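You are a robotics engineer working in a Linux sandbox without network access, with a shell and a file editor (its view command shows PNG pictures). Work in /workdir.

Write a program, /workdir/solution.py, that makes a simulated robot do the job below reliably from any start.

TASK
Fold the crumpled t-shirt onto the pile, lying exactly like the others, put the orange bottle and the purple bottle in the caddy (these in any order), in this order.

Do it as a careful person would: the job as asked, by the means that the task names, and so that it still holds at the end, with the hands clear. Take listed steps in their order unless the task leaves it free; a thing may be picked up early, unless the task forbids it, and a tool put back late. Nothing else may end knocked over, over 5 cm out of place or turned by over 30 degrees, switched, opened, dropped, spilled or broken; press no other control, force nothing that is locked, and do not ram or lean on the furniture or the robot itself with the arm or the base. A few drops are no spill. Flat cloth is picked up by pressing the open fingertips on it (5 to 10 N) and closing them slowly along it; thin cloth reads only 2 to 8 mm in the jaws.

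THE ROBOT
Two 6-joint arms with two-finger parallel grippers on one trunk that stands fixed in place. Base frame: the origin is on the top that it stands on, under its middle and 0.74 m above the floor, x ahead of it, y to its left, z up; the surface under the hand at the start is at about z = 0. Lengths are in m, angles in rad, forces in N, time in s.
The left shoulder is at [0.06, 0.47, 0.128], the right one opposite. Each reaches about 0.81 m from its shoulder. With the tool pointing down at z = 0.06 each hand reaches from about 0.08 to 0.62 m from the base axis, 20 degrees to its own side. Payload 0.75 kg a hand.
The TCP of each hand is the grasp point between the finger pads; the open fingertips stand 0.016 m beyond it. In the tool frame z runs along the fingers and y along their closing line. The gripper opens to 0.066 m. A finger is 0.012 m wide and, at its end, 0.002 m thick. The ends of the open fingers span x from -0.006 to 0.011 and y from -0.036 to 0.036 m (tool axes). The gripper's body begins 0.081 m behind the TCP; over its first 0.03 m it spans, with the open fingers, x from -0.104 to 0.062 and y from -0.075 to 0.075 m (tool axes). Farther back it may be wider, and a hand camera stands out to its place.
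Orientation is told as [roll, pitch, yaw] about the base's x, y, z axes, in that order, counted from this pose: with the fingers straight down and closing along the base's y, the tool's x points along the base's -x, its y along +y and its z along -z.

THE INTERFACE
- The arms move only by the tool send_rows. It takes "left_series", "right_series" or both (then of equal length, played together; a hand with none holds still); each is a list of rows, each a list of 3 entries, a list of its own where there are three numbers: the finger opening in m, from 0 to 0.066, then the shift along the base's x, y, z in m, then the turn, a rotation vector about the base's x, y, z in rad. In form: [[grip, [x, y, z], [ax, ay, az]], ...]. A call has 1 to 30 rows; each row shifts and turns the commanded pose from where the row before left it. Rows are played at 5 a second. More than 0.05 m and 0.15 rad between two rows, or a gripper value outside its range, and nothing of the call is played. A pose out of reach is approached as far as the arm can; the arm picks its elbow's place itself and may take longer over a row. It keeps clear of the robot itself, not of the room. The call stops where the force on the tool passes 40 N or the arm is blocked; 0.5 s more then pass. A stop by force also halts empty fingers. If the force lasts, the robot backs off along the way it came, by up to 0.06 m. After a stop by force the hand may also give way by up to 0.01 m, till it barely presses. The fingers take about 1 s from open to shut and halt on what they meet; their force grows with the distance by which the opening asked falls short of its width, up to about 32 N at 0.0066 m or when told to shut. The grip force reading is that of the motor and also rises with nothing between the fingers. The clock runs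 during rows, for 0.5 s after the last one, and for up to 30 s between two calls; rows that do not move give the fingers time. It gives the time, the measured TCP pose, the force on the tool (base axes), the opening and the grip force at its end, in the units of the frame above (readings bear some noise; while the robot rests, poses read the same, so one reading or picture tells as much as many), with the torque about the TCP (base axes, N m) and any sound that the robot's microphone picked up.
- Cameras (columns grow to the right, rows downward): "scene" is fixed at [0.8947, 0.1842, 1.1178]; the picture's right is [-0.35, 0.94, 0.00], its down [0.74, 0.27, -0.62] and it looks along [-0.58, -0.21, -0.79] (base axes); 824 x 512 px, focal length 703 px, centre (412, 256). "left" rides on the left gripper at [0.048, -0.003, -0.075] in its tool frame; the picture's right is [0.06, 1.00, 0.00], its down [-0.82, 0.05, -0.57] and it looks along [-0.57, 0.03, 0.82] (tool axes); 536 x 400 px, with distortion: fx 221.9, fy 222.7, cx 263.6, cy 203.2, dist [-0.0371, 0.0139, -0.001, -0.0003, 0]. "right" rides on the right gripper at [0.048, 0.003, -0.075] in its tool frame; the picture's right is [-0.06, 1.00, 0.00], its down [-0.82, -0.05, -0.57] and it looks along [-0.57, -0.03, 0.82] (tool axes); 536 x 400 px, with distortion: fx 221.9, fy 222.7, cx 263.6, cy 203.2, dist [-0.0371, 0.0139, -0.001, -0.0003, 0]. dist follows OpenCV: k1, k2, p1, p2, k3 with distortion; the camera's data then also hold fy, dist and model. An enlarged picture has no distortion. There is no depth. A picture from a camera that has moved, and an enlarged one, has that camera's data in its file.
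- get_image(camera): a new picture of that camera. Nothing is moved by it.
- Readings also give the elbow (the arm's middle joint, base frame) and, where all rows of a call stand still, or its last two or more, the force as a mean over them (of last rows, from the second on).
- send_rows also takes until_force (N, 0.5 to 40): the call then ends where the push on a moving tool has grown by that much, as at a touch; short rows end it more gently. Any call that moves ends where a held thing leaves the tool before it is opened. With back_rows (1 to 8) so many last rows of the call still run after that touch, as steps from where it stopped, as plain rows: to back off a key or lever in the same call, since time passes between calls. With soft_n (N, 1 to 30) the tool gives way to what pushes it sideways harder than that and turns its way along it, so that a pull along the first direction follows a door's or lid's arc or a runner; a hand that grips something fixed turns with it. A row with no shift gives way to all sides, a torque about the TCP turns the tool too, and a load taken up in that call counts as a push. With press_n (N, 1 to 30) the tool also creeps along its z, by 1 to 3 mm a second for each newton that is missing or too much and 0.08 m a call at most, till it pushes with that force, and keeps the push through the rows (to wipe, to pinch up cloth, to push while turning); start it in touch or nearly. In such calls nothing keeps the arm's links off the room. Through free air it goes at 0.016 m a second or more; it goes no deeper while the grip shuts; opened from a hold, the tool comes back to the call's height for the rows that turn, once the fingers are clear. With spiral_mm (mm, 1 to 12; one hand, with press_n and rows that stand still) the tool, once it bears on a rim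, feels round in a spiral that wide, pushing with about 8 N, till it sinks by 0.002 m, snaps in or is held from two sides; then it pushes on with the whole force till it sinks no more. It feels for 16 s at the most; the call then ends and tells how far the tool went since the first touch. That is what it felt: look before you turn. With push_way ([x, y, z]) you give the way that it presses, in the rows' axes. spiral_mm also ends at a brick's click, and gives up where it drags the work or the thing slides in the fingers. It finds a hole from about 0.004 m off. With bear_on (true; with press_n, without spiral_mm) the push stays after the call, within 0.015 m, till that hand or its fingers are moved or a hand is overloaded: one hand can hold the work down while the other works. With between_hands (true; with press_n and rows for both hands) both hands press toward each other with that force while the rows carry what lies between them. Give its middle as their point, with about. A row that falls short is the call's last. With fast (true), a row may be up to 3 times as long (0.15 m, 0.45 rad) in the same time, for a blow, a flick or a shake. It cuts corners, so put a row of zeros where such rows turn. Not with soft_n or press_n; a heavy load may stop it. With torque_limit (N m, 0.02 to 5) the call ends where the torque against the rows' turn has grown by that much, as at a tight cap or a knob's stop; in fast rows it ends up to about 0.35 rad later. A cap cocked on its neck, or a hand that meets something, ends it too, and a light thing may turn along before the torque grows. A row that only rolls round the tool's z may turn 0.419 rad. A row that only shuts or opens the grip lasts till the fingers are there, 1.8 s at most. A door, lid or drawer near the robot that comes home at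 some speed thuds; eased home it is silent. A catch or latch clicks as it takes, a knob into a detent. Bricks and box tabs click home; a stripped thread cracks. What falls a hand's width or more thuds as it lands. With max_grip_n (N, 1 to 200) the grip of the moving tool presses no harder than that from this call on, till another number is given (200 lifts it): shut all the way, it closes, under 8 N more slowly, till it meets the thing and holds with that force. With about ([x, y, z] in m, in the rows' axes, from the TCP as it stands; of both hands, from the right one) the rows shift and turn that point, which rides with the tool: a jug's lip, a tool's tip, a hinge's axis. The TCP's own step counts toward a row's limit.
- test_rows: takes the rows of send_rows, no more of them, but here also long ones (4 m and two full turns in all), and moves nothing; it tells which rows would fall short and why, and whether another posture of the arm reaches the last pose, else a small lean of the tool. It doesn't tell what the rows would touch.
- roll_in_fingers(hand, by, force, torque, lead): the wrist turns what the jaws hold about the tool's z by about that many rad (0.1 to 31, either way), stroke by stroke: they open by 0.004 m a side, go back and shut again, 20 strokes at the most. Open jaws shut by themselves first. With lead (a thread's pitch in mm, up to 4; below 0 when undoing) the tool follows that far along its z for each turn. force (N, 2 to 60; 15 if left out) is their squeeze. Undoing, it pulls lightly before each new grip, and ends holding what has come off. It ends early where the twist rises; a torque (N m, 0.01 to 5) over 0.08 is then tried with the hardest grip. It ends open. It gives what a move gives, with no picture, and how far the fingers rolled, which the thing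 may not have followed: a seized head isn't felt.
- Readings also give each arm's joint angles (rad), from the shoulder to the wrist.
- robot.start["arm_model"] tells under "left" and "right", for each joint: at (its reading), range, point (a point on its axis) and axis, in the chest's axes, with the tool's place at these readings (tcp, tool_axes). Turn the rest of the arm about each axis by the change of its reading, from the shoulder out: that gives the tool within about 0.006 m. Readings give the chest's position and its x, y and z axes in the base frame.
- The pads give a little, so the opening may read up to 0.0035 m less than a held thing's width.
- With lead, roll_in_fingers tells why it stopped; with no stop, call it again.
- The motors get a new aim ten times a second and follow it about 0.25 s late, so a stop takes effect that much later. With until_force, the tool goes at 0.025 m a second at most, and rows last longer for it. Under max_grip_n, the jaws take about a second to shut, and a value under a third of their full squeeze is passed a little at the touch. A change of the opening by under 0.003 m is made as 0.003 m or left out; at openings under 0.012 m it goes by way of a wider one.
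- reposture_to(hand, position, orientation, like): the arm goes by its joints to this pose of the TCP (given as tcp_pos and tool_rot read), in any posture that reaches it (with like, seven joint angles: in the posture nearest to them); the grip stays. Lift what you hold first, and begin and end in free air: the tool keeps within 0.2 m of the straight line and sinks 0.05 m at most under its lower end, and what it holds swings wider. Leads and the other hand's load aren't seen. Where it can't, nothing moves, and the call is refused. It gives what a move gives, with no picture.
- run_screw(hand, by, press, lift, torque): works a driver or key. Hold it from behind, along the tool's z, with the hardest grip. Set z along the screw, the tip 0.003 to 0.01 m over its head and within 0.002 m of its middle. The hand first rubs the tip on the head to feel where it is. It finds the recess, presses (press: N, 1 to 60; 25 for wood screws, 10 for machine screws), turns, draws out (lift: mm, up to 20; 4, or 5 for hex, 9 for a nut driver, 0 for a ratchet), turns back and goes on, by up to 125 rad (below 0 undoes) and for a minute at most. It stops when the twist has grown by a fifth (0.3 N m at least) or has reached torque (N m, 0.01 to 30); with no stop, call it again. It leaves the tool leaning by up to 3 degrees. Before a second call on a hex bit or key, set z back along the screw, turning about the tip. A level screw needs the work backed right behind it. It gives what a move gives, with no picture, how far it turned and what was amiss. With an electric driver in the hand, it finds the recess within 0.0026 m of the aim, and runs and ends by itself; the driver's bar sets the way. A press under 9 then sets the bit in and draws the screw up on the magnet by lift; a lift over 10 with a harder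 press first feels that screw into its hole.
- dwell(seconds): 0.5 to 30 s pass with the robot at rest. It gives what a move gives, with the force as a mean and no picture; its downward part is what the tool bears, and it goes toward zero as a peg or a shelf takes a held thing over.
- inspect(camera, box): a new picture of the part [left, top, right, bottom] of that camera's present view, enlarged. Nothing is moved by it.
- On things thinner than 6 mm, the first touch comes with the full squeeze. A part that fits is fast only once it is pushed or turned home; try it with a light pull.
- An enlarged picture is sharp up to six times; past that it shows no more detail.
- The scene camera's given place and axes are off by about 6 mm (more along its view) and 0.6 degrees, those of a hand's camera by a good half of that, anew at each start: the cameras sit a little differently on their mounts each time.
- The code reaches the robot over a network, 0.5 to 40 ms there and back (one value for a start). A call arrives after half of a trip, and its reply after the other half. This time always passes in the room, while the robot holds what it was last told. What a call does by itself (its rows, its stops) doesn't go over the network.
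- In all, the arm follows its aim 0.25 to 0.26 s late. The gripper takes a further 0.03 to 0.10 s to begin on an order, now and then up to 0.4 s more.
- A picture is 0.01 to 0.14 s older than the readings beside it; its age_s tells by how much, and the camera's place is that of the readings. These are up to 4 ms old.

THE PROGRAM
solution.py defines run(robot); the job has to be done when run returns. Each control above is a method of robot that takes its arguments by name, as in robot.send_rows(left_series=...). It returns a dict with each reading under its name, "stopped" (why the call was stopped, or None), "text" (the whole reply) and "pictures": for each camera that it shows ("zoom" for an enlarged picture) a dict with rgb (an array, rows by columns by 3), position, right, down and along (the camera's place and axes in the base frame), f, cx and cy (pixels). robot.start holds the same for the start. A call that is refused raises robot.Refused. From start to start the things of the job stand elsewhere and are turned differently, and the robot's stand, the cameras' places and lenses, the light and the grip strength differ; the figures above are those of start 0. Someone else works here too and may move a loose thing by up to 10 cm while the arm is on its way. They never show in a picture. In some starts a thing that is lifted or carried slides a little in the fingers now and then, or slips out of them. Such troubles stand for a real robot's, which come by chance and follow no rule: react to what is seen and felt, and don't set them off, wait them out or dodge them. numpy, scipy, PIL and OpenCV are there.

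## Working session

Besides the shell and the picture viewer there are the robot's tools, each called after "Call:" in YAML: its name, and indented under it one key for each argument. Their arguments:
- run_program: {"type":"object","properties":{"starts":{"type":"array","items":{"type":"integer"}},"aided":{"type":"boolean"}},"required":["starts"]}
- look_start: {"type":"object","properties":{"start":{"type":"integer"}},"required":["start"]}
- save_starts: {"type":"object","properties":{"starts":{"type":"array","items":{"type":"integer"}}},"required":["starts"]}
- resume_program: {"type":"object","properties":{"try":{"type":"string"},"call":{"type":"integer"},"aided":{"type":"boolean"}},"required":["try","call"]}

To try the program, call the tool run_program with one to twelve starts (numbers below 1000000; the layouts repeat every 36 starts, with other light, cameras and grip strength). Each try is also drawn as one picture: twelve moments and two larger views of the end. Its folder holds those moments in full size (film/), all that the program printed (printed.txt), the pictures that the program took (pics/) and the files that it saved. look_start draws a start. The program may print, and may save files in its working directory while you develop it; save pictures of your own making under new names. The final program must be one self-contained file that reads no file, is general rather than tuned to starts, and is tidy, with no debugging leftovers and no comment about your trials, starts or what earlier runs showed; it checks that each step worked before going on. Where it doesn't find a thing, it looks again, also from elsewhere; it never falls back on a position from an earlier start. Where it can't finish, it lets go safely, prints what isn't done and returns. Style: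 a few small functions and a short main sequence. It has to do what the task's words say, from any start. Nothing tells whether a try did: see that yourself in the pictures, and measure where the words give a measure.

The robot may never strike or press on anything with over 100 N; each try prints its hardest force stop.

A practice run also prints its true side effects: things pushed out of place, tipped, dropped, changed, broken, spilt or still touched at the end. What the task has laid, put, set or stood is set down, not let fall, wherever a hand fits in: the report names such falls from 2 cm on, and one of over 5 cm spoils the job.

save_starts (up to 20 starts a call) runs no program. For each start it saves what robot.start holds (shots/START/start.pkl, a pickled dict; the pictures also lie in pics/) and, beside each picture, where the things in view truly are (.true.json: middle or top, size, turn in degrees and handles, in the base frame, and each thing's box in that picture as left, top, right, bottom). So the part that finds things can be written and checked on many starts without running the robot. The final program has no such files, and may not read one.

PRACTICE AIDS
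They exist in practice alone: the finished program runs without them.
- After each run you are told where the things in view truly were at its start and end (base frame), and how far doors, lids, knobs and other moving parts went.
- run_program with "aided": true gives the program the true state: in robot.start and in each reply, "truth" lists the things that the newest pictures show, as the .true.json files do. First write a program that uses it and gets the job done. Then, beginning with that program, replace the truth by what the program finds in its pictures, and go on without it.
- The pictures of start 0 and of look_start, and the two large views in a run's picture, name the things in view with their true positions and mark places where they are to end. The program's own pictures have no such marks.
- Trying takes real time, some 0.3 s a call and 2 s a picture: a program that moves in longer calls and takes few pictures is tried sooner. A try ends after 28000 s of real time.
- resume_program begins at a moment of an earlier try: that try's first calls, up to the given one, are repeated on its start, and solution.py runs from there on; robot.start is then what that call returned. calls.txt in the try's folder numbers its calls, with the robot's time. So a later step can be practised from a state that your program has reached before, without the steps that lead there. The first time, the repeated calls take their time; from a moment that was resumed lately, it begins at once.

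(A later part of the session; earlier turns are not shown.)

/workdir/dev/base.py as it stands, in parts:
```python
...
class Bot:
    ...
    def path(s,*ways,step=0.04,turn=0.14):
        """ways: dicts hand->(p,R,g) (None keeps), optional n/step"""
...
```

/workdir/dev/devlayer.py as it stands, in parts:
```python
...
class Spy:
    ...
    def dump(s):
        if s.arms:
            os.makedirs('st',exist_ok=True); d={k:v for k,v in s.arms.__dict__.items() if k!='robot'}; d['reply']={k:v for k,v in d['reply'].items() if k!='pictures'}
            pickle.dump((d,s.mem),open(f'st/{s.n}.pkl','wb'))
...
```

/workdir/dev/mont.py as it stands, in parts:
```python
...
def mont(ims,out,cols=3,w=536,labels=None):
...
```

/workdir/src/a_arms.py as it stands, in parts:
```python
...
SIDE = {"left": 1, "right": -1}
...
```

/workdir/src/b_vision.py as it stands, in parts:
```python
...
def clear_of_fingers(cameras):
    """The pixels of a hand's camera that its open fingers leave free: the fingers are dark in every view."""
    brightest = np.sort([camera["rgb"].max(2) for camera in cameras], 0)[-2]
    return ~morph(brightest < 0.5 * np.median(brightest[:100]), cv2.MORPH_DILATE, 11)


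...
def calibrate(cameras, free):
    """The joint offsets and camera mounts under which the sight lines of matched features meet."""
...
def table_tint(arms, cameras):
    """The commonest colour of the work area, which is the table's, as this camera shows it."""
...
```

```bash
cd /workdir && cat src/b_vision.py && cat dev/devlayer.py
```

```text
# ---------------------------------------------------------------- cameras

CELL = 0.002
GRID = np.stack(np.meshgrid(np.arange(-0.06, 0.66, CELL), np.arange(-0.66, 0.74, CELL), indexing="ij"), -1)
ERROR_SPREAD = np.repeat([0.02, 0.05, 0.006, 0.003], 3)


def camera_axes(camera):
    return np.stack([camera["right"], camera["down"], camera["along"]], 1)


def lens_matrix(camera):
    return np.array([[camera["f"], 0, camera["cx"]], [0, camera["fy"], camera["cy"]], [0, 0, 1]])


def snap(arms, hand):
    """A picture from a hand's camera, with the pose that the motors report."""
    camera = arms.robot.get_image(camera=hand)["pictures"][hand]
    return dict(camera, hand=hand, pose=arms.reading(hand))


def true_pose(camera, errors):
    """Place and axes of a hand's camera, given the joint offsets and the errors of its mount."""
    tcp, axes = camera["pose"]
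    true_tcp, true_axes = deflect(camera["hand"], tcp, axes, errors[:6])
    return (true_tcp + true_axes @ (axes.T @ (camera["position"] - tcp) + errors[9:]),
            true_axes @ turn(errors[6:9]) @ axes.T @ camera_axes(camera))


def sight_lines(camera, pixels):
    """Unit rays through pixels, in the camera's axes."""
    pixels = np.asarray(pixels, float).reshape(-1, 1, 2)
    flat = cv2.undistortPoints(pixels, lens_matrix(camera), np.asarray(camera["dist"], float))[:, 0]
    rays = np.c_[flat, np.ones(len(flat))]
    return rays / np.linalg.norm(rays, axis=1, keepdims=True)


def morph(mask, operation, size):
    kernel = cv2.getStructuringElement(cv2.MORPH_ELLIPSE, (size, size))
    return cv2.morphologyEx(mask.astype(np.uint8), operation, kernel) > 0


def clear_of_fingers(cameras):
    """The pixels of a hand's camera that its open fingers leave free: the fingers are dark in every view."""
    brightest = np.sort([camera["rgb"].max(2) for camera in cameras], 0)[-2]
    return ~morph(brightest < 0.5 * np.median(brightest[:100]), cv2.MORPH_DILATE, 11)


def matched_rays(cameras, free):
    """Features seen in two of the pictures: rows of (first picture, second picture, ray, ray)."""
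    sift, features = cv2.SIFT_create(contrastThreshold=0.015, enable_precise_upscale=True), []
    for camera in cameras:
        grey = cv2.cvtColor(camera["rgb"], cv2.COLOR_RGB2GRAY)
        points, descriptors = sift.detectAndCompute(grey, free[camera["hand"]].astype(np.uint8))
        features.append((sight_lines(camera, [point.pt for point in points]), descriptors))
    return np.array([(i, j, *features[i][0][best.queryIdx], *features[j][0][best.trainIdx])
                     for i in range(len(cameras)) for j in range(i)
                     for best, second in cv2.BFMatcher().knnMatch(features[i][1], features[j][1], 2)
                     if best.distance < 0.75 * second.distance])


def calibrate(cameras, free):
    """The joint offsets and camera mounts under which the sight lines of matched features meet."""
    matches = matched_rays(cameras, free)
    first, second = matches[:, :2].astype(int).T
    spread = np.tile(ERROR_SPREAD, 2)

    def misses(errors):
        errors = dict(zip(SIDE, errors.reshape(2, -1)))
        places, axes = map(np.array, zip(*[true_pose(camera, errors[camera["hand"]]) for camera in cameras]))
        a = np.einsum("nij,nj->ni", axes[first], matches[:, 2:5])
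        b = np.einsum("nij,nj->ni", axes[second], matches[:, 5:])
        across_a, across_b = (np.cross(places[second] - places[first], ray) for ray in (a, b))
        return cameras[0]["f"] * (across_a * b).sum(1) / np.sqrt((across_a ** 2 + across_b ** 2).sum(1))

    errors = np.zeros(24)
    for pixels in (12, 8, 5, 3, 2, 1.5, 1, 1, 1, 1):
        weights = 1 / (1 + (misses(errors) / pixels) ** 2) / pixels
        errors = least_squares(lambda x: np.r_[weights * misses(x), 1.5 * x / spread], errors,
                               x_scale=spread, max_nfev=3).x
    return dict(zip(SIDE, errors.reshape(2, -1)))


def chroma(rgb):
    """Red and blue against green, as logarithms: light and shade hardly change them."""
    logs = np.log(rgb.astype(np.float32) + 8)
    return logs[..., ::2] - logs[..., 1:2]


def from_above(arms, camera, z):
    """The picture redrawn on GRID for things at height z, and how steeply each cell is seen (0: not at all)."""
    place, axes = true_pose(camera, arms.errors[camera["hand"]])
    size = GRID.shape[1::-1]
    to_cell = np.array([[0, CELL, GRID[0, 0, 0] - place[0]], [CELL, 0, GRID[0, 0, 1] - place[1]], [0, 0, z - place[2]]])
    maps = cv2.initUndistortRectifyMap(lens_matrix(camera), np.asarray(camera["dist"], float),
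                                       np.linalg.inv(axes.T @ to_cell), np.eye(3), size, cv2.CV_32FC1)
    rays = np.dstack([GRID - place[:2], np.full(GRID.shape[:2], z - place[2])])
    rays /= np.linalg.norm(rays, axis=2, keepdims=True)
    free = cv2.remap(arms.lens[camera["hand"]]["free"].astype(np.uint8), *maps, cv2.INTER_NEAREST)
    rgb = cv2.remap(camera["rgb"], *maps, cv2.INTER_LINEAR, borderMode=cv2.BORDER_REPLICATE)
    return rgb, free * (rays @ axes[:, 2] > 0.45) * -rays[..., 2]


def table_tint(arms, cameras):
    """The commonest colour of the work area, which is the table's, as this camera shows it."""
    area = (GRID[..., 0] < 0.45) & (abs(GRID[..., 1]) < 0.5)
    views = [from_above(arms, camera, 0) for camera in cameras]
    colours = np.vstack([chroma(rgb[(steep > 0.6) & area & (rgb.max(2) > 80)]) for rgb, steep in views])
    tint = np.median(colours, 0)
    for radius in (0.15, 0.08):
        tint = np.median(colours[np.linalg.norm(colours - tint, axis=1) < radius], 0)
    return tint


class Map:
    """The table from above: each cell's colour against the table's, from the picture that sees it best."""

    def __init__(self, arms, cameras, z=0.005):
        views = [from_above(arms, camera, z) for camera in cameras]
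        steep = np.array([steep for _, steep in views])
        self.seen = steep.max(0) > 0
        best = steep.argmax(0)
        self.rgb = np.take_along_axis(np.array([rgb for rgb, _ in views]), best[None, ..., None], 0)[0]
        self.rgb[~self.seen] = 0
        tints = np.array([arms.lens[camera["hand"]]["tint"] for camera in cameras])
        self.red, self.blue = np.moveaxis(chroma(self.rgb) - tints[best], 2, 0)
        self.bright = self.rgb.max(2)

    def table(self):
        return (np.hypot(self.red, self.blue) < 0.08) & (self.bright > 60)

    def cloth(self):
        return (self.blue - self.red > 0.3) & (self.red < 0) & self.seen

    def print_on_cloth(self):
        return (self.red > 0.6) & (self.blue > -0.35) & (self.blue < self.red - 0.4)


def blobs(mask, least=0.0):
    """The connected parts of a mask with more than `least` square metres, largest first."""
    count, labels, stats, _ = cv2.connectedComponentsWithStats(mask.astype(np.uint8))
    areas = stats[:, cv2.CC_STAT_AREA] * CELL ** 2
    return [labels == k for k in sorted(range(1, count), key=lambda k: -areas[k]) if areas[k] > least]


def outline(mask):
    contours, _ = cv2.findContours(mask.astype(np.uint8), cv2.RETR_EXTERNAL, cv2.CHAIN_APPROX_NONE)
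    cells = max(contours, key=len)[:, 0]
    return GRID[cells[:, 1], cells[:, 0]]


def garments(view):
    """Masks of the blue shirts in a map, their prints included."""
    cloth = morph(view.cloth(), cv2.MORPH_OPEN, 3)
    cloth |= view.print_on_cloth() & morph(cloth, cv2.MORPH_DILATE, 31)
    return [binary_fill_holes(blob) for blob in blobs(morph(cloth, cv2.MORPH_CLOSE, 5), 0.008)]
import os, pickle, time
np.set_printoptions(precision=3, suppress=True, linewidth=170)
class Spy:
    """dev: logs every call and dumps the state for resuming"""
    def __init__(s,robot,n=0): s.r=robot; s.start=robot.start; s.Refused=robot.Refused; s.n=n; s.t0=time.time(); s.arms=None; s.truth=robot.start.get('truth'); s.tag=''; s.mem={}
    def __getattr__(s,name):
        def call(**kw):
            r=getattr(s.r,name)(**kw); s.n+=1
            if 'truth' in r: s.truth=r['truth']
            a=s.arms
            if a and name in('send_rows','dwell'):
                a.reply=r; import sys; f=sys._getframe(2); o=f"[{s.n}] {f.f_back.f_code.co_name}.{f.f_code.co_name} t={r['time_s']} w={time.time()-s.t0:.0f}"
                for h in SIDE:
                    if h+'_series' in kw or name=='dwell': o+=f" | {h[0]} {np.round(a.tip(h)*1000).astype(int)} e{np.round(a.lag(h)*1000).astype(int)} F{np.round(r[h+'_ft_force']).astype(int)} g{r[h+'_gripper_width']}"
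                ex={k:v for k,v in r.items() if not(k.startswith(('left_','right_','chest')) or 'joints allow' in k or k in('text','pictures','truth','time_s')) and v is not None}
                print(o,ex or '',flush=True)
            s.dump(); return r
        return call
    def dump(s):
        if s.arms:
            os.makedirs('st',exist_ok=True); d={k:v for k,v in s.arms.__dict__.items() if k!='robot'}; d['reply']={k:v for k,v in d['reply'].items() if k!='pictures'}
            pickle.dump((d,s.mem),open(f'st/{s.n}.pkl','wb'))
    def thing(s,name='painting t-shirt'): return next((t for t in s.truth or () if t['name']==name),None)
    def shot(s,box=(230,200,600,500)):
        s.inspect(camera='scene',box=list(box)); t=s.thing()
        if t: print('   truth own',t['own_corners'],'neck',t['neck'],'top',t['top_z'],'corners',t['corners'],flush=True)
def begin(robot,run=None,n=0):
    spy=Spy(robot,n); a=Arms(spy); spy.arms=a
    if run:
        d=pickle.load(open(f'/workdir/runs/{run}/st/{n}.pkl','rb'))
        if isinstance(d,dict):
            a.errors=d['mem']['cal']; a.reply=d['last']; a.sent={h:tuple(d['cmd'][h][:2]) for h in SIDE}; a.grip={h:d['cmd'][h][2] for h in SIDE}; a.goal={h:a.fingertips(h,*a.sent[h]) for h in SIDE}
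        else: a.__dict__.update(d[0]); spy.mem=d[1]
    return spy,a
def save(path,rgb): cv2.imwrite(path,np.ascontiguousarray(rgb[...,::-1]) if rgb.ndim==3 else rgb)
def grid(im,x0,y0,res,step=0.1):
    im=im.copy(); H,W=im.shape[:2]
    for x in np.arange(np.ceil(x0/step-1e-6)*step,x0+H*res,step):
        r=int(round((x-x0)/res)); im[min(r,H-1),::4]=(255,255,0); cv2.putText(im,f'{x:.2f}',(0,r-2),0,0.4,(255,255,0),1)
    for y in np.arange(np.ceil(y0/step-1e-6)*step,y0+W*res,step):
        c=int(round((y-y0)/res)); im[::4,min(c,W-1)]=(255,255,0); cv2.putText(im,f'{y:.2f}',(c+2,10),0,0.4,(255,255,0),1)
    return im
def dbg(name,rgb,masks=(),pts=(),box=(0.02,0.62,-0.26,0.38),k=2):
    x0,y0=GRID[0,0]; i0,i1=[int(round((x-x0)/CELL)) for x in box[:2]]; j0,j1=[int(round((y-y0)/CELL)) for y in box[2:]]
    im=cv2.resize(np.ascontiguousarray(rgb[i0:i1,j0:j1]).astype(np.uint8),None,fx=k,fy=k,interpolation=cv2.INTER_CUBIC)
    px=lambda p:(int(round((p[1]-box[2])/CELL*k+(k-1)/2)),int(round((p[0]-box[0])/CELL*k+(k-1)/2)))
    im=grid(im,box[0],box[2],CELL/k,0.05 if k>1 else 0.1)
    for m in masks:
        if m.any():
            for p in outline(m)[::2]: cv2.circle(im,px(p),0,(255,0,255))
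    for p in pts: cv2.circle(im,px(p),3,(255,0,0),-1)
    if name: save(name,im)
    return im
```

```bash
cd /workdir && cat dev/acts.py && cat dev/e22.py && cat dev/e24.py && cat dev/mont.py show.sh dev/lay.py && nproc && free -g
```

```text
def pinch(arms,T,w=0.035,via=0.12):
    arms.move({h:(at(p,via),R,w) for h,(p,R) in T.items()},{h:(p+0.04*UP,) for h,(p,R) in T.items()},{h:(p+0.014*UP,) for h,(p,R) in T.items()})
    arms.move({h:(p-at(arms.lag(h),0),) for h,(p,R) in T.items()},step=0.008)
    keep={h:() for h in T}
    arms.move(keep,keep,keep,{h:(None,None,0.) for h in T},press_n=7)
def fold(arms,F,sweep=0.035,w=0.02,rise=0.9,n=6):
    """F: hand->(end, axes at end)"""
    P0={h:arms.tip(h) for h in F}; R0={h:arms.goal[h][1] for h in F}; stops=[]
    for a in np.linspace(0,np.pi,n+1)[1:]:
        stops.append({h:(P0[h]+(p+0.012*UP-P0[h])*(1-np.cos(a))/2+UP*rise*np.sin(a)*np.linalg.norm((p-P0[h])[:2])/2,turn(turn_between(R0[h],R)*a/np.pi)@R0[h]) for h,(p,R) in F.items()})
    arms.move(*stops,step=0.025)
    end={h:F[h][0]-arms.lag(h) for h in F}; d={h:unit(at(F[h][0]-P0[h],0)) for h in F}
    arms.move({h:(end[h],) for h in F},{h:(None,None,w) for h in F})
    arms.move({h:(end[h]+d[h]*sweep,) for h in F},step=0.012)
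    arms.move({h:(end[h]+d[h]*sweep+0.08*UP,) for h in F})
def look(spy,arms,yc=0.07,x=0.32,half=0.19,z=0.005):
    arms.move({h:(vec(x,yc+s*half,0.29),tool(-90*s,13),OPEN) for h,s in SIDE.items()},{'left':()})
    cams=[snap(arms,h) for h in SIDE]
    if not arms.lens:
        for c in cams:
            arms.lens[c['hand']]=dict(free=~morph(morph(c['rgb'].max(2)<65,cv2.MORPH_OPEN,5)&(np.arange(400)>135)[:,None],cv2.MORPH_DILATE,11),tint={'left':vec(-0.135,-0.034),'right':vec(-0.164,-0.04)}[c['hand']])
    v=Map(arms,cams,z); m=min(garments(v),key=lambda m:abs(GRID[m][:,1].mean()-yc)); dbg(f'top{spy.n:03d}.png',v.rgb,[m]); return m
def halve(spy,arms,m):
    o=outline(m); T={}; F={}; tip=o[:,0].max()
    for h,s in SIDE.items():
        d=unit([-1,s]); c=o[(o@d).argmax()]; p=at(c-0.012*d,0.007); T[h]=(p,tool(45*s,8,-90*s)); F[h]=(vec(tip-0.07-0.025,p[1],0.03),T[h][1])
    print('[ corners',T['left'][0],T['right'][0],tip)
    pinch(arms,T,w=0.04); fold(arms,F,n=8,sweep=0.04)
def flip(spy,arms,grips,centre,a,z0,L=0.2,half=0.075,end=0.09):
    pinch(arms,{h:(at(p,0.007),tool(-90*SIDE[h],22)) for h,p in grips.items()},w=0.045)
    P={h:arms.tip(h) for h in SIDE}
    arms.move(*[{h:(at(P[h][:2]+vec(dx,0),z),) for h in SIDE} for dx,z in((0.015,0.07),(0.06,0.17),(0.11,0.25),(0.11,L+z0+0.07))],step=0.03); spy.shot((250,130,620,450))
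    u,v=direction(a),direction(a+90)
    def st(s,z): return {h:(at(centre+u*(end-L*s)+v*half*k,z0+L*z),tool(a-90*k,22)) for h,k in SIDE.items()}
    arms.move(st(1.1,1.25),st(1.1,1.25),st(1.1,1.25),step=0.03)
    arms.move(*[st(s,z) for s,z in((1.1,1.08),(0.95,0.95),(0.7,0.7),(0.4,0.42))],step=0.025); spy.shot((330,150,700,450))
    arms.move(*[st(s,z) for s,z in((0.15,0.2),(0,0.06))],step=0.025)
    P={h:arms.goal[h][0] for h in SIDE}; u=at(u,0)
    arms.move({h:(None,None,0.035) for h in SIDE},{h:(P[h]+u*0.02+0.01*UP,) for h in SIDE},{h:(P[h]+u*0.03+0.08*UP,) for h in SIDE},step=0.02)
def lift_off(arms,hands=SIDE,w=0.03):
    arms.move({h:(None,None,w) for h in hands},{h:(arms.goal[h][0]+0.1*UP,) for h in hands})
def halve2(spy,arms,m,short=0.02):
    o=outline(m); T={}; F={}; tip=o[:,0].max(); yc=o[o[:,0]>tip-0.08][:,1]; yc=(yc.min()+yc.max())/2
    for h,s in SIDE.items():
        d=unit([-1,s]); c=o[(o@d).argmax()]; p=at(vec(c[0]+0.012,c[1]-s*0.016),0.007); T[h]=(p,tool(-90*s,24))
    half=(T['left'][0][1]-T['right'][0][1])/2
    F={h:(vec(tip-short-0.01,yc+s*half,0.02),T[h][1]) for h,s in SIDE.items()}
    print('[ corners',T['left'][0],T['right'][0],tip,yc)
    pinch(arms,T,w=0.04); fold(arms,F,n=8,sweep=0.025,rise=0.8)
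def flip2(spy,arms,m,centre,a,z0,L=0.21,half=0.06,lean=30,bite=0.015):
    o=outline(m); yc=(np.percentile(o[:,1],5)+np.percentile(o[:,1],95))/2
    grips={h:vec(o[abs(o[:,1]-yc-s*half)<0.006][:,0].max()-bite,yc+s*half) for h,s in SIDE.items()}
    print('[ grips',grips,o[:,0].min(),o[:,0].max(),np.percentile(o[:,1],[5,95]))
    pinch(arms,{h:(at(p,0.007),tool(-90*SIDE[h],lean)) for h,p in grips.items()},w=0.05); spy.shot((330,300,560,480))
    P={h:arms.tip(h) for h in SIDE}
    arms.move(*[{h:(at(P[h][:2]-vec(dx,0),z),) for h in SIDE} for dx,z in((0.015,0.07),(0.06,0.17),(0.13,0.25),(0.15,L+z0+0.07))],step=0.03); spy.shot((250,130,620,450))
    u,v=direction(a),direction(a+90)
    def st(s,z): return {h:(at(centre+u*(L*s-0.1)+v*half*k,z0+L*z),tool(a-90*k,lean)) for h,k in SIDE.items()}
    arms.move(st(1.1,1.25),st(1.1,1.25),st(1.1,1.25),step=0.03)
    arms.move(*[st(s,z) for s,z in((1.1,1.08),(0.95,0.95),(0.7,0.7),(0.4,0.42))],step=0.025); spy.shot((330,150,700,450))
    arms.move(*[st(s,z) for s,z in((0.15,0.2),(0,0.07))],step=0.025)
    P={h:arms.goal[h][0] for h in SIDE}; u=at(-u,0)
    arms.move({h:(None,None,0.025) for h in SIDE},{h:(P[h]+u*0.03,) for h in SIDE},step=0.012)
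    arms.move({h:(P[h]+u*0.03+0.08*UP,) for h in SIDE})
def flip3(spy,arms,grips,centre,a,z0,L=0.19,lean=24,w=0.06,end=-0.085):
    half=(grips['left'][1]-grips['right'][1])/2
    pinch(arms,{h:(at(p,0.007),tool(-90*SIDE[h],lean)) for h,p in grips.items()},w=w); spy.shot((330,300,560,480))
    P={h:arms.tip(h) for h in SIDE}
    arms.move(*[{h:(at(P[h][:2]-vec(dx,0),z),) for h in SIDE} for dx,z in((0.015,0.07),(0.06,0.17),(0.13,0.25),(0.15,L+z0+0.07))],step=0.03); spy.shot((250,130,620,450))
    u,v=direction(a),direction(a+90)
    def st(s,z): return {h:(at(centre+u*(L*s+end)+v*half*k,z0+L*z),tool(a-90*k,lean)) for h,k in SIDE.items()}
    arms.move(st(1.1,1.25),st(1.1,1.25),st(1.1,1.25),step=0.03)
    arms.move(*[st(s,z) for s,z in((1.1,1.08),(0.95,0.95),(0.7,0.7),(0.4,0.42))],step=0.025); spy.shot((330,150,700,450))
    arms.move(*[st(s,z) for s,z in((0.15,0.2),(0,0.08))],step=0.025); spy.shot((380,200,680,420))
    P={h:arms.goal[h][0] for h in SIDE}; u=at(-u,0)
    arms.move({h:(None,None,0.025) for h in SIDE},{h:(P[h]+u*0.035,) for h in SIDE},step=0.012)
    arms.move({h:(P[h]+u*0.035+0.08*UP,) for h in SIDE})
def drag(spy,arms,m,a=-10,pc=vec(0.35,0.497),high=0.125,along=0.0):
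    o=outline(m); c=GRID[m].mean(0); xs=np.percentile(o[:,0],[3,97]); xm=xs.mean()+along; edge=o[abs(o[:,0]-xm)<0.015][:,1].max(); print('[ package',c,xs,np.percentile(o[:,1],[5,95]),edge)
    u,v=direction(a),direction(a+90); p=vec(xm,edge-0.012)
    arms.move({'right':(vec(0.25,-0.2,0.2),tool(30))})
    pinch(arms,{'left':(at(p,0.008),tool(0,10,-90))},w=0.05); spy.shot((300,200,600,420))
    end=pc+v*(0.0945-0.025)+u*along
    arms.move({'left':(at(p+vec(0.01,0.01),0.03),)},{'left':(at(end-v*0.30+u*0.02,0.035),tool(a-10,15,a-100))},{'left':(at(end-v*0.25+u*0.015,0.07),)},{'left':(at(end-v*0.2,high),tool(a,15,a-90))},step=0.02); spy.shot((450,200,820,470))
    arms.move({'left':(at(end-v*0.09,high-0.01),)},step=0.015); spy.shot((500,220,820,470))
    arms.move({'left':(at(end-v*0.03,0.09),)},{'left':(at(end,0.07),)},step=0.015); spy.shot((500,220,820,470))
    p=arms.goal['left'][0]; e=at(v,0)
    arms.move({'left':(None,None,0.035)},{'left':(p+e*0.02+0.01*UP,)},{'left':(p+e*0.03+0.08*UP,)},step=0.02)
    arms.move({'left':(vec(0.32,0.49,0.3),tool(0),OPEN)}); spy.shot((600,260,800,470))
def hemfold(arms,h,end,high=0.075,sweep=0.02):
    p=arms.tip(h); d=unit(at(end-p,0)); D=np.linalg.norm((end-p)[:2])
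    arms.move({h:(at(p+d*0.15*D,high*0.6),)},{h:(at(p+d*0.5*D,high+0.012),)},{h:()},{h:(at(p+d*0.85*D,high*0.6),)},{h:(end+0.008*UP,)},step=0.02)
    e=end-arms.lag(h)
    arms.move({h:(e,)},{h:(None,None,0.02)},{h:(e+d*sweep,)},step=0.012)
    arms.move({h:(e+d*sweep+0.09*UP,)})
def halve3(spy,arms,m,short=0.045):
    o=outline(m); T={}; tip=o[:,0].max(); yc=o[o[:,0]>tip-0.1][:,1]; yc=(yc.min()+yc.max())/2
    hem=o[o[:,0]<o[:,0].min()+0.04]; lo,hi=hem[:,1].min(),hem[:,1].max(); half=max((hi-lo)/2-0.016,0.062)
    for h,s in SIDE.items():
        y=(lo+hi)/2+s*half; x=hem[abs(hem[:,1]-y)<0.008][:,0].min(); T[h]=(vec(max(x+0.012,0.11),y,0.007),tool(-90*s,25))
    F={h:(vec(tip-short-0.015,yc+s*half,0.022),T[h][1]) for h,s in SIDE.items()}
    print('[ corners',T['left'][0],T['right'][0],tip,yc,lo,hi)
    pinch(arms,T,w=0.04); fold(arms,F,n=8,sweep=0.02,rise=0.9)
def flip4(spy,arms,m,centre,a,z0,L=0.2,end=0.09):
    o=outline(m); x0=np.percentile(o[:,0],10); near=o[o[:,0]<x0+0.03]; lo,hi=near[:,1].min(),near[:,1].max(); half=(hi-lo)/2-0.02
    grips={h:vec(near[abs(near[:,1]-(lo+hi)/2-s*half)<0.008][:,0].min()+0.012,(lo+hi)/2+s*half) for h,s in SIDE.items()}
    print('[ grips',grips,x0,o[:,0].max(),lo,hi,np.percentile(o[:,1],[5,95]))
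    pinch(arms,{h:(at(p,0.007),tool(-90*SIDE[h],24)) for h,p in grips.items()},w=0.045)
    P={h:arms.tip(h) for h in SIDE}
    arms.move(*[{h:(at(P[h][:2]+vec(dx,0),z),) for h in SIDE} for dx,z in((0.015,0.07),(0.06,0.17),(0.11,0.25),(0.11,L+z0+0.08))],step=0.03); spy.shot((250,130,620,450))
    u,v=direction(a),direction(a+90)
    def st(s,z): return {h:(at(centre+u*(end-L*s)+v*half*k,z0+L*z),tool(a-90*k,24)) for h,k in SIDE.items()}
    arms.move(st(1.2,1.35),st(1.2,1.35),st(1.2,1.35),step=0.03); spy.shot((330,80,700,380))
    arms.move(*[st(s,z) for s,z in((1.2,1.12),(0.95,0.97),(0.65,0.72),(0.35,0.45))],step=0.025); spy.shot((330,150,700,450))
    arms.move(*[st(s,z) for s,z in((0.12,0.22),(0,0.07))],step=0.025)
    P={h:arms.goal[h][0] for h in SIDE}; u=at(u,0)
    arms.move({h:(None,None,0.03) for h in SIDE},{h:(P[h]+u*0.025+0.005*UP,) for h in SIDE},{h:(P[h]+u*0.03+0.09*UP,) for h in SIDE},step=0.02)
def pile_look(spy,arms,c=vec(0.35,0.497),z=0.065):
    arms.move({'left':(vec(c[0]-0.06,c[1],0.3),tool(0),OPEN)},{'left':()}); cam=snap(arms,'left'); v=Map(arms,[cam],z)
    dbg(f'top{spy.n:03d}.png',v.rgb,box=(0.16,0.56,0.3,0.7),k=3); spy.shot((600,260,800,470))
def drag2(spy,arms,m,a=-10,pc=vec(0.35,0.497),high=0.13,along=0.01,w=0.04):
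    u,v=direction(a),direction(a+90)
    o=outline(m); su,sv=o@u,o@v; um=(su.min()+su.max())/2+along; near=sv[abs(su-um)<0.012]; edge=near.max(); width=edge-near.min(); print('[ package',su.min(),su.max(),edge,width)
    p=u*um+v*(edge-w/2+0.008)
    arms.move({'right':(vec(0.25,-0.2,0.2),tool(30))})
    pinch(arms,{'left':(at(p,0.008),tool(a))},w=w); spy.shot((380,240,680,460))
    end=pc+v*(width/2-w+0.008+0.015)+u*along
    arms.move({'left':(at(p+v*0.005,0.06),)},{'left':(at(end-v*0.21,high),tool(a,20,a-90))},{'left':()},step=0.02); spy.shot((450,200,820,470))
    arms.move({'left':(at(end-v*0.10,high-0.01),)},step=0.015); spy.shot((500,220,820,470))
    arms.move({'left':(at(end-v*0.03,0.095),)},{'left':(at(end,0.075),)},step=0.015); spy.shot((500,220,820,470))
    p=arms.goal['left'][0]; e=at(v,0)
    arms.move({'left':(None,None,0.035)},{'left':(p+e*0.02+0.01*UP,)},{'left':(p+e*0.03+0.08*UP,)},step=0.02)
    pile_look(spy,arms)
def run(robot):
    spy,arms=begin(robot,'016_start1',36); yc=0.075
    hemfold(arms,'left',vec(0.112,yc+0.055,0.012)); arms.move({'left':(vec(0.3,0.28,0.15),)})
    hemfold(arms,'right',vec(0.112,yc-0.045,0.012)); arms.move({'right':(vec(0.3,-0.16,0.15),)}); spy.shot()
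    pinch(arms,{'left':(vec(0.41,0.262,0.004),tool(0)),'right':(vec(0.392,-0.147,0.003),tool(0))},w=0.032)
    fold(arms,{'left':(vec(0.405,0.082,0.015),tool(0))})
    arms.move({'left':(vec(0.3,0.3,0.15),)})
    fold(arms,{'right':(vec(0.388,0.084,0.02),tool(0))})
    m=look(spy,arms,half=0.17); spy.shot()
    halve3(spy,arms,m)
    m=look(spy,arms,x=0.36,half=0.15,z=0.012); spy.shot()
    flip4(spy,arms,m,vec(0.30,0.21),-10,0.)
    m=look(spy,arms,yc=0.16,x=0.3,half=0.16,z=0.012); spy.shot((380,240,680,460))
VIEWS=[{'left':((0.27,0.47,0.32),0,0),'right':((0.27,-0.3,0.32),0,0)},
       {'left':((0.36,0.38,0.2),-30,0),'right':((0.36,-0.38,0.2),30,0)},
       {'left':((0.45,0.27,0.18),0,10),'right':((0.45,-0.17,0.18),0,10)},
       {'left':((0.32,0.27,0.29),-90,13),'right':((0.32,-0.11,0.29),90,13)},
       {'left':((0.17,0.25,0.2),-45,10),'right':((0.17,-0.15,0.2),45,10)},
       {'left':((0.22,0.22,0.32),-10,0),'right':((0.22,-0.1,0.32),10,0)}]
def run(robot):
    spy,arms=begin(robot); cams=[]; truths=[]
    arms.move({h:(at(arms.tip(h),0.3),None,OPEN) for h in SIDE})
    for view in VIEWS:
        arms.move({h:(vec(*p),tool(hd,l)) for h,(p,hd,l) in view.items()},{'left':()})
        for h in SIDE: cams.append(snap(arms,h)); truths.append(spy.truth)
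    pickle.dump((cams,truths),open('views.pkl','wb'))
import sys, cv2, numpy as np
def mont(ims,out,cols=3,w=536,labels=None):
    t=[]
    for i,im in enumerate(ims):
        lab=labels[i] if labels else ''
        if isinstance(im,str): lab=lab or '/'.join(im.split('/')[-3::2]); im=cv2.imread(im)
        im=cv2.resize(im,(w,int(round(im.shape[0]*w/im.shape[1]))),interpolation=cv2.INTER_AREA)
        cv2.putText(im,lab,(4,im.shape[0]-6),0,0.45,(0,0,255),1); t.append(im)
    rows=[]
    for k in range(0,len(t),cols):
        r=t[k:k+cols]; h=max(i.shape[0] for i in r)
        r=[np.pad(i,((0,h-i.shape[0]),(0,0),(0,0))) for i in r]+[np.zeros((h,w,3),np.uint8)]*(cols-len(r))
        rows.append(np.hstack(r))
    cv2.imwrite(out,np.vstack(rows))
if __name__=='__main__':
    mont(sys.argv[3:],'/workdir/view/m.png',int(sys.argv[1]),int(sys.argv[2]))
#!/bin/bash
# show.sh n [cols] : log and rectified last n zooms of the last run
cd /workdir; date; R=$(ls -d runs/* | tail -1); grep '^\[' $R/printed.txt | cut -c1-260; python3 dev/top.py $(ls $R/pics/*zoom.png | tail -$1) -c ${2:-3} -r 0.0011 ${3}
import json,glob,numpy as np
L=[]
for s in range(36):
    t=json.load(open(glob.glob(f'/workdir/shots/{s}/pics/*scene.true.json')[0]))['things']
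    for f in glob.glob(f'/workdir/shots/{s}/pics/*.true.json'):
        t+=json.load(open(f))['things']
    g=lambda n:next((x for x in t if x['name']==n),None)
    L.append({k:g(n) for k,n in dict(heap='painting t-shirt',board='shirt board',caddy='caddy',orange='orange bottle',purple='purple bottle',top='folded t-shirt').items()})
if __name__=='__main__':
    for s,l in enumerate(L):
        f=lambda k:(f"{l[k]['centre'][0]:.3f},{l[k]['centre'][1]:+.3f}"+(f" {((l[k]['yaw']+(0 if k=='caddy' else 90))+90)%180-90:+3.0f}" if k in('board','caddy','top') else '')) if l[k] else '-'
        print(s,'heap',f('heap'),'| board',f('board'),'| top',f('top'),'| caddy',f('caddy'),'| o',f('orange'),'| p',f('purple'))
2
               total        used        free      shared  buff/cache   available
Mem:               3           0           3           0           0           3
Swap:              0           0           0
```

```bash
cd /workdir && python3 dev/lay.py && ls runs | tail -15 && cat dev/t2.py && ls runs/029_start0 runs/029_start0/pics
```

```text
0 heap 0.289,+0.098 | board - | top - | caddy 0.241,-0.174 +84 | o 0.415,-0.182 | p 0.416,-0.314
1 heap 0.272,+0.044 | board 0.345,+0.495 -11 | top 0.350,+0.497 -10 | caddy 0.286,-0.271 -86 | o 0.444,-0.199 | p 0.389,-0.338
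2 heap 0.261,+0.126 | board - | top - | caddy 0.263,-0.240 -50 | o 0.436,-0.185 | p 0.408,-0.296
3 heap 0.359,+0.074 | board - | top - | caddy 0.258,-0.292 -90 | o 0.437,-0.242 | p 0.350,-0.348
4 heap 0.283,+0.006 | board 0.320,+0.428 -13 | top 0.324,+0.429 -12 | caddy 0.257,-0.357 +74 | o 0.371,-0.307 | p 0.434,-0.386
5 heap 0.360,+0.081 | board 0.374,+0.462 -25 | top 0.378,+0.463 -24 | caddy 0.270,-0.267 +87 | o 0.435,-0.262 | p 0.368,-0.388
6 heap 0.239,+0.181 | board - | top - | caddy 0.229,-0.238 -83 | o 0.361,-0.210 | p 0.353,-0.302
7 heap 0.247,+0.173 | board - | top - | caddy 0.252,-0.222 -84 | o 0.402,-0.144 | p 0.437,-0.265
8 heap 0.351,+0.151 | board 0.352,+0.492 -21 | top 0.357,+0.493 -20 | caddy 0.271,-0.223 -58 | o 0.411,-0.212 | p 0.430,-0.342
9 heap 0.367,+0.071 | board - | top - | caddy 0.255,-0.269 -50 | o 0.437,-0.280 | p 0.432,-0.368
10 heap 0.348,+0.175 | board - | top - | caddy 0.269,-0.187 -57 | o 0.442,-0.206 | p 0.426,-0.299
11 heap 0.271,+0.149 | board - | top - | caddy 0.259,-0.226 -81 | o 0.421,-0.157 | p 0.390,-0.302
12 heap 0.255,+0.171 | board 0.329,+0.490  +2 | top 0.333,+0.493  +3 | caddy 0.192,-0.233 -66 | o 0.401,-0.253 | p 0.333,-0.363
13 heap 0.225,+0.161 | board - | top - | caddy 0.227,-0.235 +74 | o 0.432,-0.160 | p 0.419,-0.301
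14 heap 0.217,+0.073 | board 0.330,+0.421 -19 | top 0.335,+0.422 -18 | caddy 0.208,-0.322 +75 | o 0.362,-0.279 | p 0.314,-0.393
15 heap 0.343,+0.082 | board - | top - | caddy 0.220,-0.240 -80 | o 0.450,-0.231 | p 0.367,-0.261
16 heap 0.337,+0.104 | board - | top - | caddy 0.226,-0.259 -63 | o 0.409,-0.167 | p 0.418,-0.268
17 heap 0.232,+0.045 | board - | top - | caddy 0.236,-0.239 +76 | o 0.369,-0.221 | p 0.330,-0.324
18 heap 0.265,+0.144 | board - | top - | caddy 0.270,-0.218 +74 | o 0.404,-0.212 | p 0.376,-0.297
19 heap 0.249,+0.207 | board - | top - | caddy 0.255,-0.255 +85 | o 0.404,-0.176 | p 0.358,-0.305
20 heap 0.321,-0.028 | board 0.301,+0.421 -15 | top 0.306,+0.423 -14 | caddy 0.282,-0.269 +59 | o 0.442,-0.286 | p 0.417,-0.356
21 heap 0.284,+0.189 | board - | top - | caddy 0.301,-0.240 +73 | o 0.424,-0.135 | p 0.426,-0.317
22 heap 0.350,+0.122 | board - | top - | caddy 0.250,-0.266 +79 | o 0.408,-0.170 | p 0.372,-0.309
23 heap 0.347,+0.088 | board 0.341,+0.427 +15 | top 0.344,+0.431 +15 | caddy 0.248,-0.321 -83 | o 0.419,-0.273 | p 0.428,-0.350
24 heap 0.272,+0.120 | board - | top - | caddy 0.262,-0.238 +80 | o 0.410,-0.248 | p 0.399,-0.362
25 heap 0.140,+0.128 | board - | top - | caddy 0.132,-0.250 -83 | o 0.336,-0.130 | p 0.279,-0.255
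26 heap 0.238,+0.121 | board - | top - | caddy 0.223,-0.236 +10 | o 0.438,-0.176 | p 0.438,-0.265
27 heap 0.363,+0.124 | board 0.363,+0.511 +17 | top 0.366,+0.515 +18 | caddy 0.259,-0.235 +74 | o 0.443,-0.186 | p 0.436,-0.296
28 heap 0.244,+0.050 | board - | top - | caddy 0.231,-0.327 +63 | o 0.457,-0.207 | p 0.348,-0.405
29 heap 0.237,+0.206 | board - | top - | caddy 0.223,-0.268 +37 | o 0.407,-0.131 | p 0.384,-0.272
30 heap 0.306,+0.181 | board - | top - | caddy 0.222,-0.234 +56 | o 0.409,-0.128 | p 0.363,-0.259
31 heap 0.299,+0.202 | board - | top - | caddy 0.279,-0.194 +77 | o 0.412,-0.141 | p 0.432,-0.292
32 heap 0.367,+0.119 | board - | top - | caddy 0.243,-0.204 -90 | o 0.412,-0.128 | p 0.365,-0.312
33 heap 0.276,+0.149 | board - | top - | caddy 0.259,-0.178 -69 | o 0.411,-0.157 | p 0.379,-0.256
34 heap 0.287,+0.141 | board - | top - | caddy 0.247,-0.232 +53 | o 0.449,-0.256 | p 0.403,-0.332
35 heap 0.272,+0.078 | board - | top - | caddy 0.246,-0.190 +72 | o 0.442,-0.201 | p 0.364,-0.306
026_start1
027_start1
028_start1
029_start0
029_start10
029_start19
029_start2
029_start21
029_start25
029_start29
029_start3
029_start31
029_start6
029_start7
029_start9
exec(open('/workdir/solution.py').read())
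class Fake:
    Refused=Exception
    def __init__(s): s.start=pickle.load(open('/workdir/runs/016_start1/st/36.pkl','rb'))['last']; s.pose=None
    def send_rows(s,**kw):
        for k,v in kw.items():
            if k.endswith('series'):
                for g,d,r in v: assert np.linalg.norm(d)<0.05 and np.linalg.norm(r)<0.15,(d,r)
        r=dict(s.start,stopped=None)
        for h in SIDE: r[h+'_tcp_pos']=A.sent[h][0]; r[h+'_tool_rot']=Rotation.from_matrix(A.sent[h][1]@DOWN).as_euler('xyz')
        return r
    def inspect(s,**k): return {}
    def get_image(s,camera): return {'pictures':{camera:pickle.load(open(f"/workdir/runs/017_start1/st/view{dict(left=60,right=61)[camera]}_{camera}.pkl",'rb'))}}
_b=begin
def begin(*a):
    global A
    s,A=_b(*a); return s,A
os.chdir('/tmp'); run(Fake())
runs/029_start0:
calls.txt
film
film.png
pics
printed.txt
solution.py
st
views.pkl

runs/029_start0/pics:
000_left.json
000_left.png
000_right.json
000_right.png
000_scene.json
000_scene.png
003_left.json
003_left.png
004_right.json
004_right.png
007_left.json
007_left.png
008_right.json
008_right.png
010_left.json
010_left.png
011_right.json
011_right.png
014_left.json
014_left.png
015_right.json
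015_right.png
017_left.json
017_left.png
018_right.json
018_right.png
020_left.json
020_left.png
021_right.json
021_right.png
```

View /workdir/start0/pics/000_scene.png

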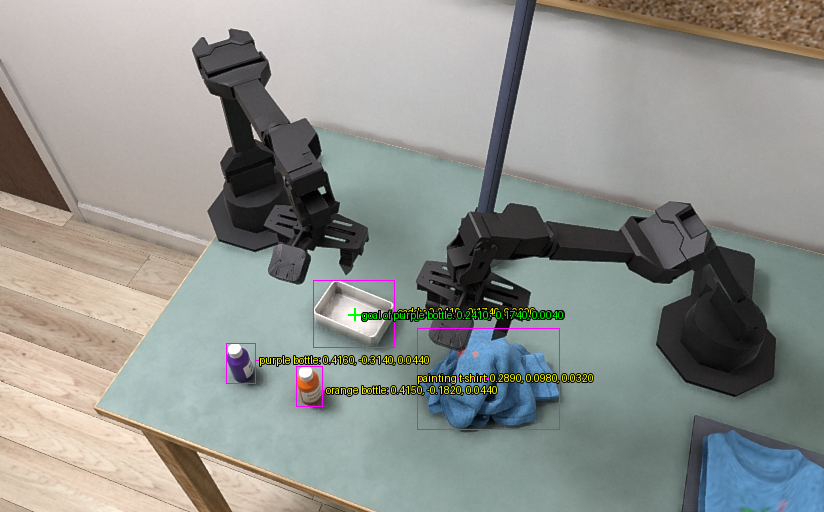

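```bash
cd /workdir && cat > dev/off.py <<'EOF'
import glob,sys,os,pickle,time
exec(''.join(open(f).read() for f in sorted(glob.glob('/workdir/src/*.py')))+open('/workdir/dev/devlayer.py').read())
sys.path.insert(0,'/workdir/dev'); from mont import mont
STARTS=[0,2,3,6,7,9,10,19,21,25,29,31]
class A: pass
def load(s,run='029',fresh=False):
    cams,truths=pickle.load(open(f'/workdir/runs/{run}_start{s}/views.pkl','rb')); a=A(); f=f'/tmp/cal{run}_{s}.pkl'
    if os.path.exists(f) and not fresh: a.errors,a.lens=pickle.load(open(f,'rb'))
    else:
        free={h:clear_of_fingers([c for c in cams if c['hand']==h]) for h in SIDE}
        t=time.time(); a.errors=calibrate(cams,free); print(s,'cal time',round(time.time()-t,1))
        a.lens={h:dict(free=free[h]) for h in SIDE}
        for h in SIDE: a.lens[h]['tint']=table_tint(a,[c for c in cams if c['hand']==h])
        pickle.dump((a.errors,a.lens),open(f,'wb'))
    T={}
    for t in truths:
        for x in t: T.setdefault(x['name'],x)
    return a,cams,T
EOF
cat > /tmp/a.py <<'EOF'
exec(open('/workdir/dev/off.py').read())
ims=[];labs=[]
for s in STARTS:
    a,cams,T=load(s,fresh=True)
    print(s,{h:a.lens[h]['tint'] for h in SIDE}, np.degrees(a.errors['left'][:9]).round(1))
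    ims.append(cams[0]['rgb'][...,::-1].copy()); labs.append(str(s))
mont(ims,'/workdir/view/m.png',4,450,labs)
print(T)
EOF
python3 /tmp/a.py
```

```text
0 cal time 2.2
0 {'left': array([-0.147, -0.01 ], dtype=float32), 'right': array([-0.168,  0.   ], dtype=float32)} [-0.7 -0.5  0.2  1.8 -0.6  1.8  0.   0.1  0. ]
2 cal time 2.1
2 {'left': array([-0.098, -0.05 ], dtype=float32), 'right': array([-0.125, -0.064], dtype=float32)} [-0.2  0.2 -0.1 -1.8 -2.1  4.1  0.  -0.3  0.1]
3 cal time 2.1
3 {'left': array([-0.15,  0.  ], dtype=float32), 'right': array([ 0.017, -0.109], dtype=float32)} [ 1.6 -0.2  0.5 -3.9 -1.6 -1.8 -0.2 -0.1 -0. ]
6 cal time 2.1
6 {'left': array([-0.105, -0.064], dtype=float32), 'right': array([-0.045, -0.078], dtype=float32)} [-0.3 -0.  -0.4  0.6 -1.5 -1.9  0.1 -0.  -0. ]
7 cal time 2.0
7 {'left': array([-0.062, -0.115], dtype=float32), 'right': array([-0.064, -0.098], dtype=float32)} [-0.2 -0.  -0.2  0.1 -2.3 -0.7  0.  -0.1  0. ]
9 cal time 2.1
9 {'left': array([-0.137, -0.016], dtype=float32), 'right': array([-0.143, -0.017], dtype=float32)} [ 0.5  0.   0.3 -2.4 -0.3  0.3  0.3 -0.1  0. ]
10 cal time 2.2
10 {'left': array([-0.094, -0.048], dtype=float32), 'right': array([-0.177,  0.   ], dtype=float32)} [-0.1 -0.2  0.1 -1.8 -2.7  0.2  0.  -0.  -0. ]
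19 cal time 2.2
19 {'left': array([-0.1  , -0.033], dtype=float32), 'right': array([-0.13 , -0.023], dtype=float32)} [ 1.3  0.5  0.4 -3.8  1.1 -2.1 -0.2  0.2 -0. ]
21 cal time 2.1
21 {'left': array([-0.119,  0.   ], dtype=float32), 'right': array([-0.134, -0.026], dtype=float32)} [-0.9  0.1 -0.2  3.5  1.8  0.  -0.  -0.1  0. ]
25 cal time 2.3
25 {'left': array([-0.129,  0.   ], dtype=float32), 'right': array([-0.162, -0.017], dtype=float32)} [-0.3  0.3 -0.5  2.   0.4 -3.2 -0.4  0.2 -0. ]
29 cal time 2.3
29 {'left': array([-0.115, -0.019], dtype=float32), 'right': array([-0.129, -0.004], dtype=float32)} [ 0.   0.   0.1 -0.8 -1.5 -0.2 -0.3  0.2  0. ]
31 cal time 2.3
31 {'left': array([-0.101, -0.051], dtype=float32), 'right': array([-0.179, -0.022], dtype=float32)} [-0.7 -0.1  0.1  1.4  0.6 -1.4 -0.2 -0.3 -0. ]
{'painting t-shirt': {'name': 'painting t-shirt', 'centre': [0.299, 0.202, 0.032], 'corners': [[0.375, 0.119, 0.004], [0.298, 0.33, 0.009], [0.222, 0.28, 0.002], [0.329, 0.084, 0.003]], 'top_z': 0.111, 'own_corners': [[0.375, 0.177, 0.001], [0.304, 0.197, 0.001], [0.29, 0.313, 0.001], [0.322, 0.11, 0.001]], 'lies_open': 0.21, 'neck': [0.229, 0.255, 0.005]}, 'orange bottle': {'name': 'orange bottle', 'centre': [0.412, -0.141, 0.044], 'size': [0.038, 0.038, 0.088], 'yaw': -180.0, 'tilt': 0, 'foot_top_z': [0.0, 0.088]}, 'paint caddy': {'name': 'paint caddy', 'top': [0.279, -0.194, 0.004], 'size': [0.124, 0.079], 'yaw': -103.0}, 'purple bottle': {'name': 'purple bottle', 'centre': [0.432, -0.292, 0.044], 'size': [0.038, 0.038, 0.088], 'yaw': 49.0, 'tilt': 0, 'foot_top_z': [0.0, 0.088]}, 'folded t-shirt': {'name': 'folded t-shirt', 'centre': [0.366, 0.546, 0.039], 'size': [0.189, 0.229, 0.021], 'yaw': 66.0, 'tilt': 0, 'foot_top_z': [0.029, 0.05]}, 'caddy': {'name': 'caddy',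 'centre': [0.279, -0.194, 0.02], 'size': [0.13, 0.085, 0.04], 'yaw': -103.0, 'tilt': 0, 'foot_top_z': [0.0, 0.04]}, 'shirt board': {'name': 'shirt board', 'centre': [0.361, 0.545, 0.004], 'size': [0.21, 0.26, 0.008], 'yaw': 66.0, 'tilt': 0, 'foot_top_z': [0.0, 0.008]}}
```

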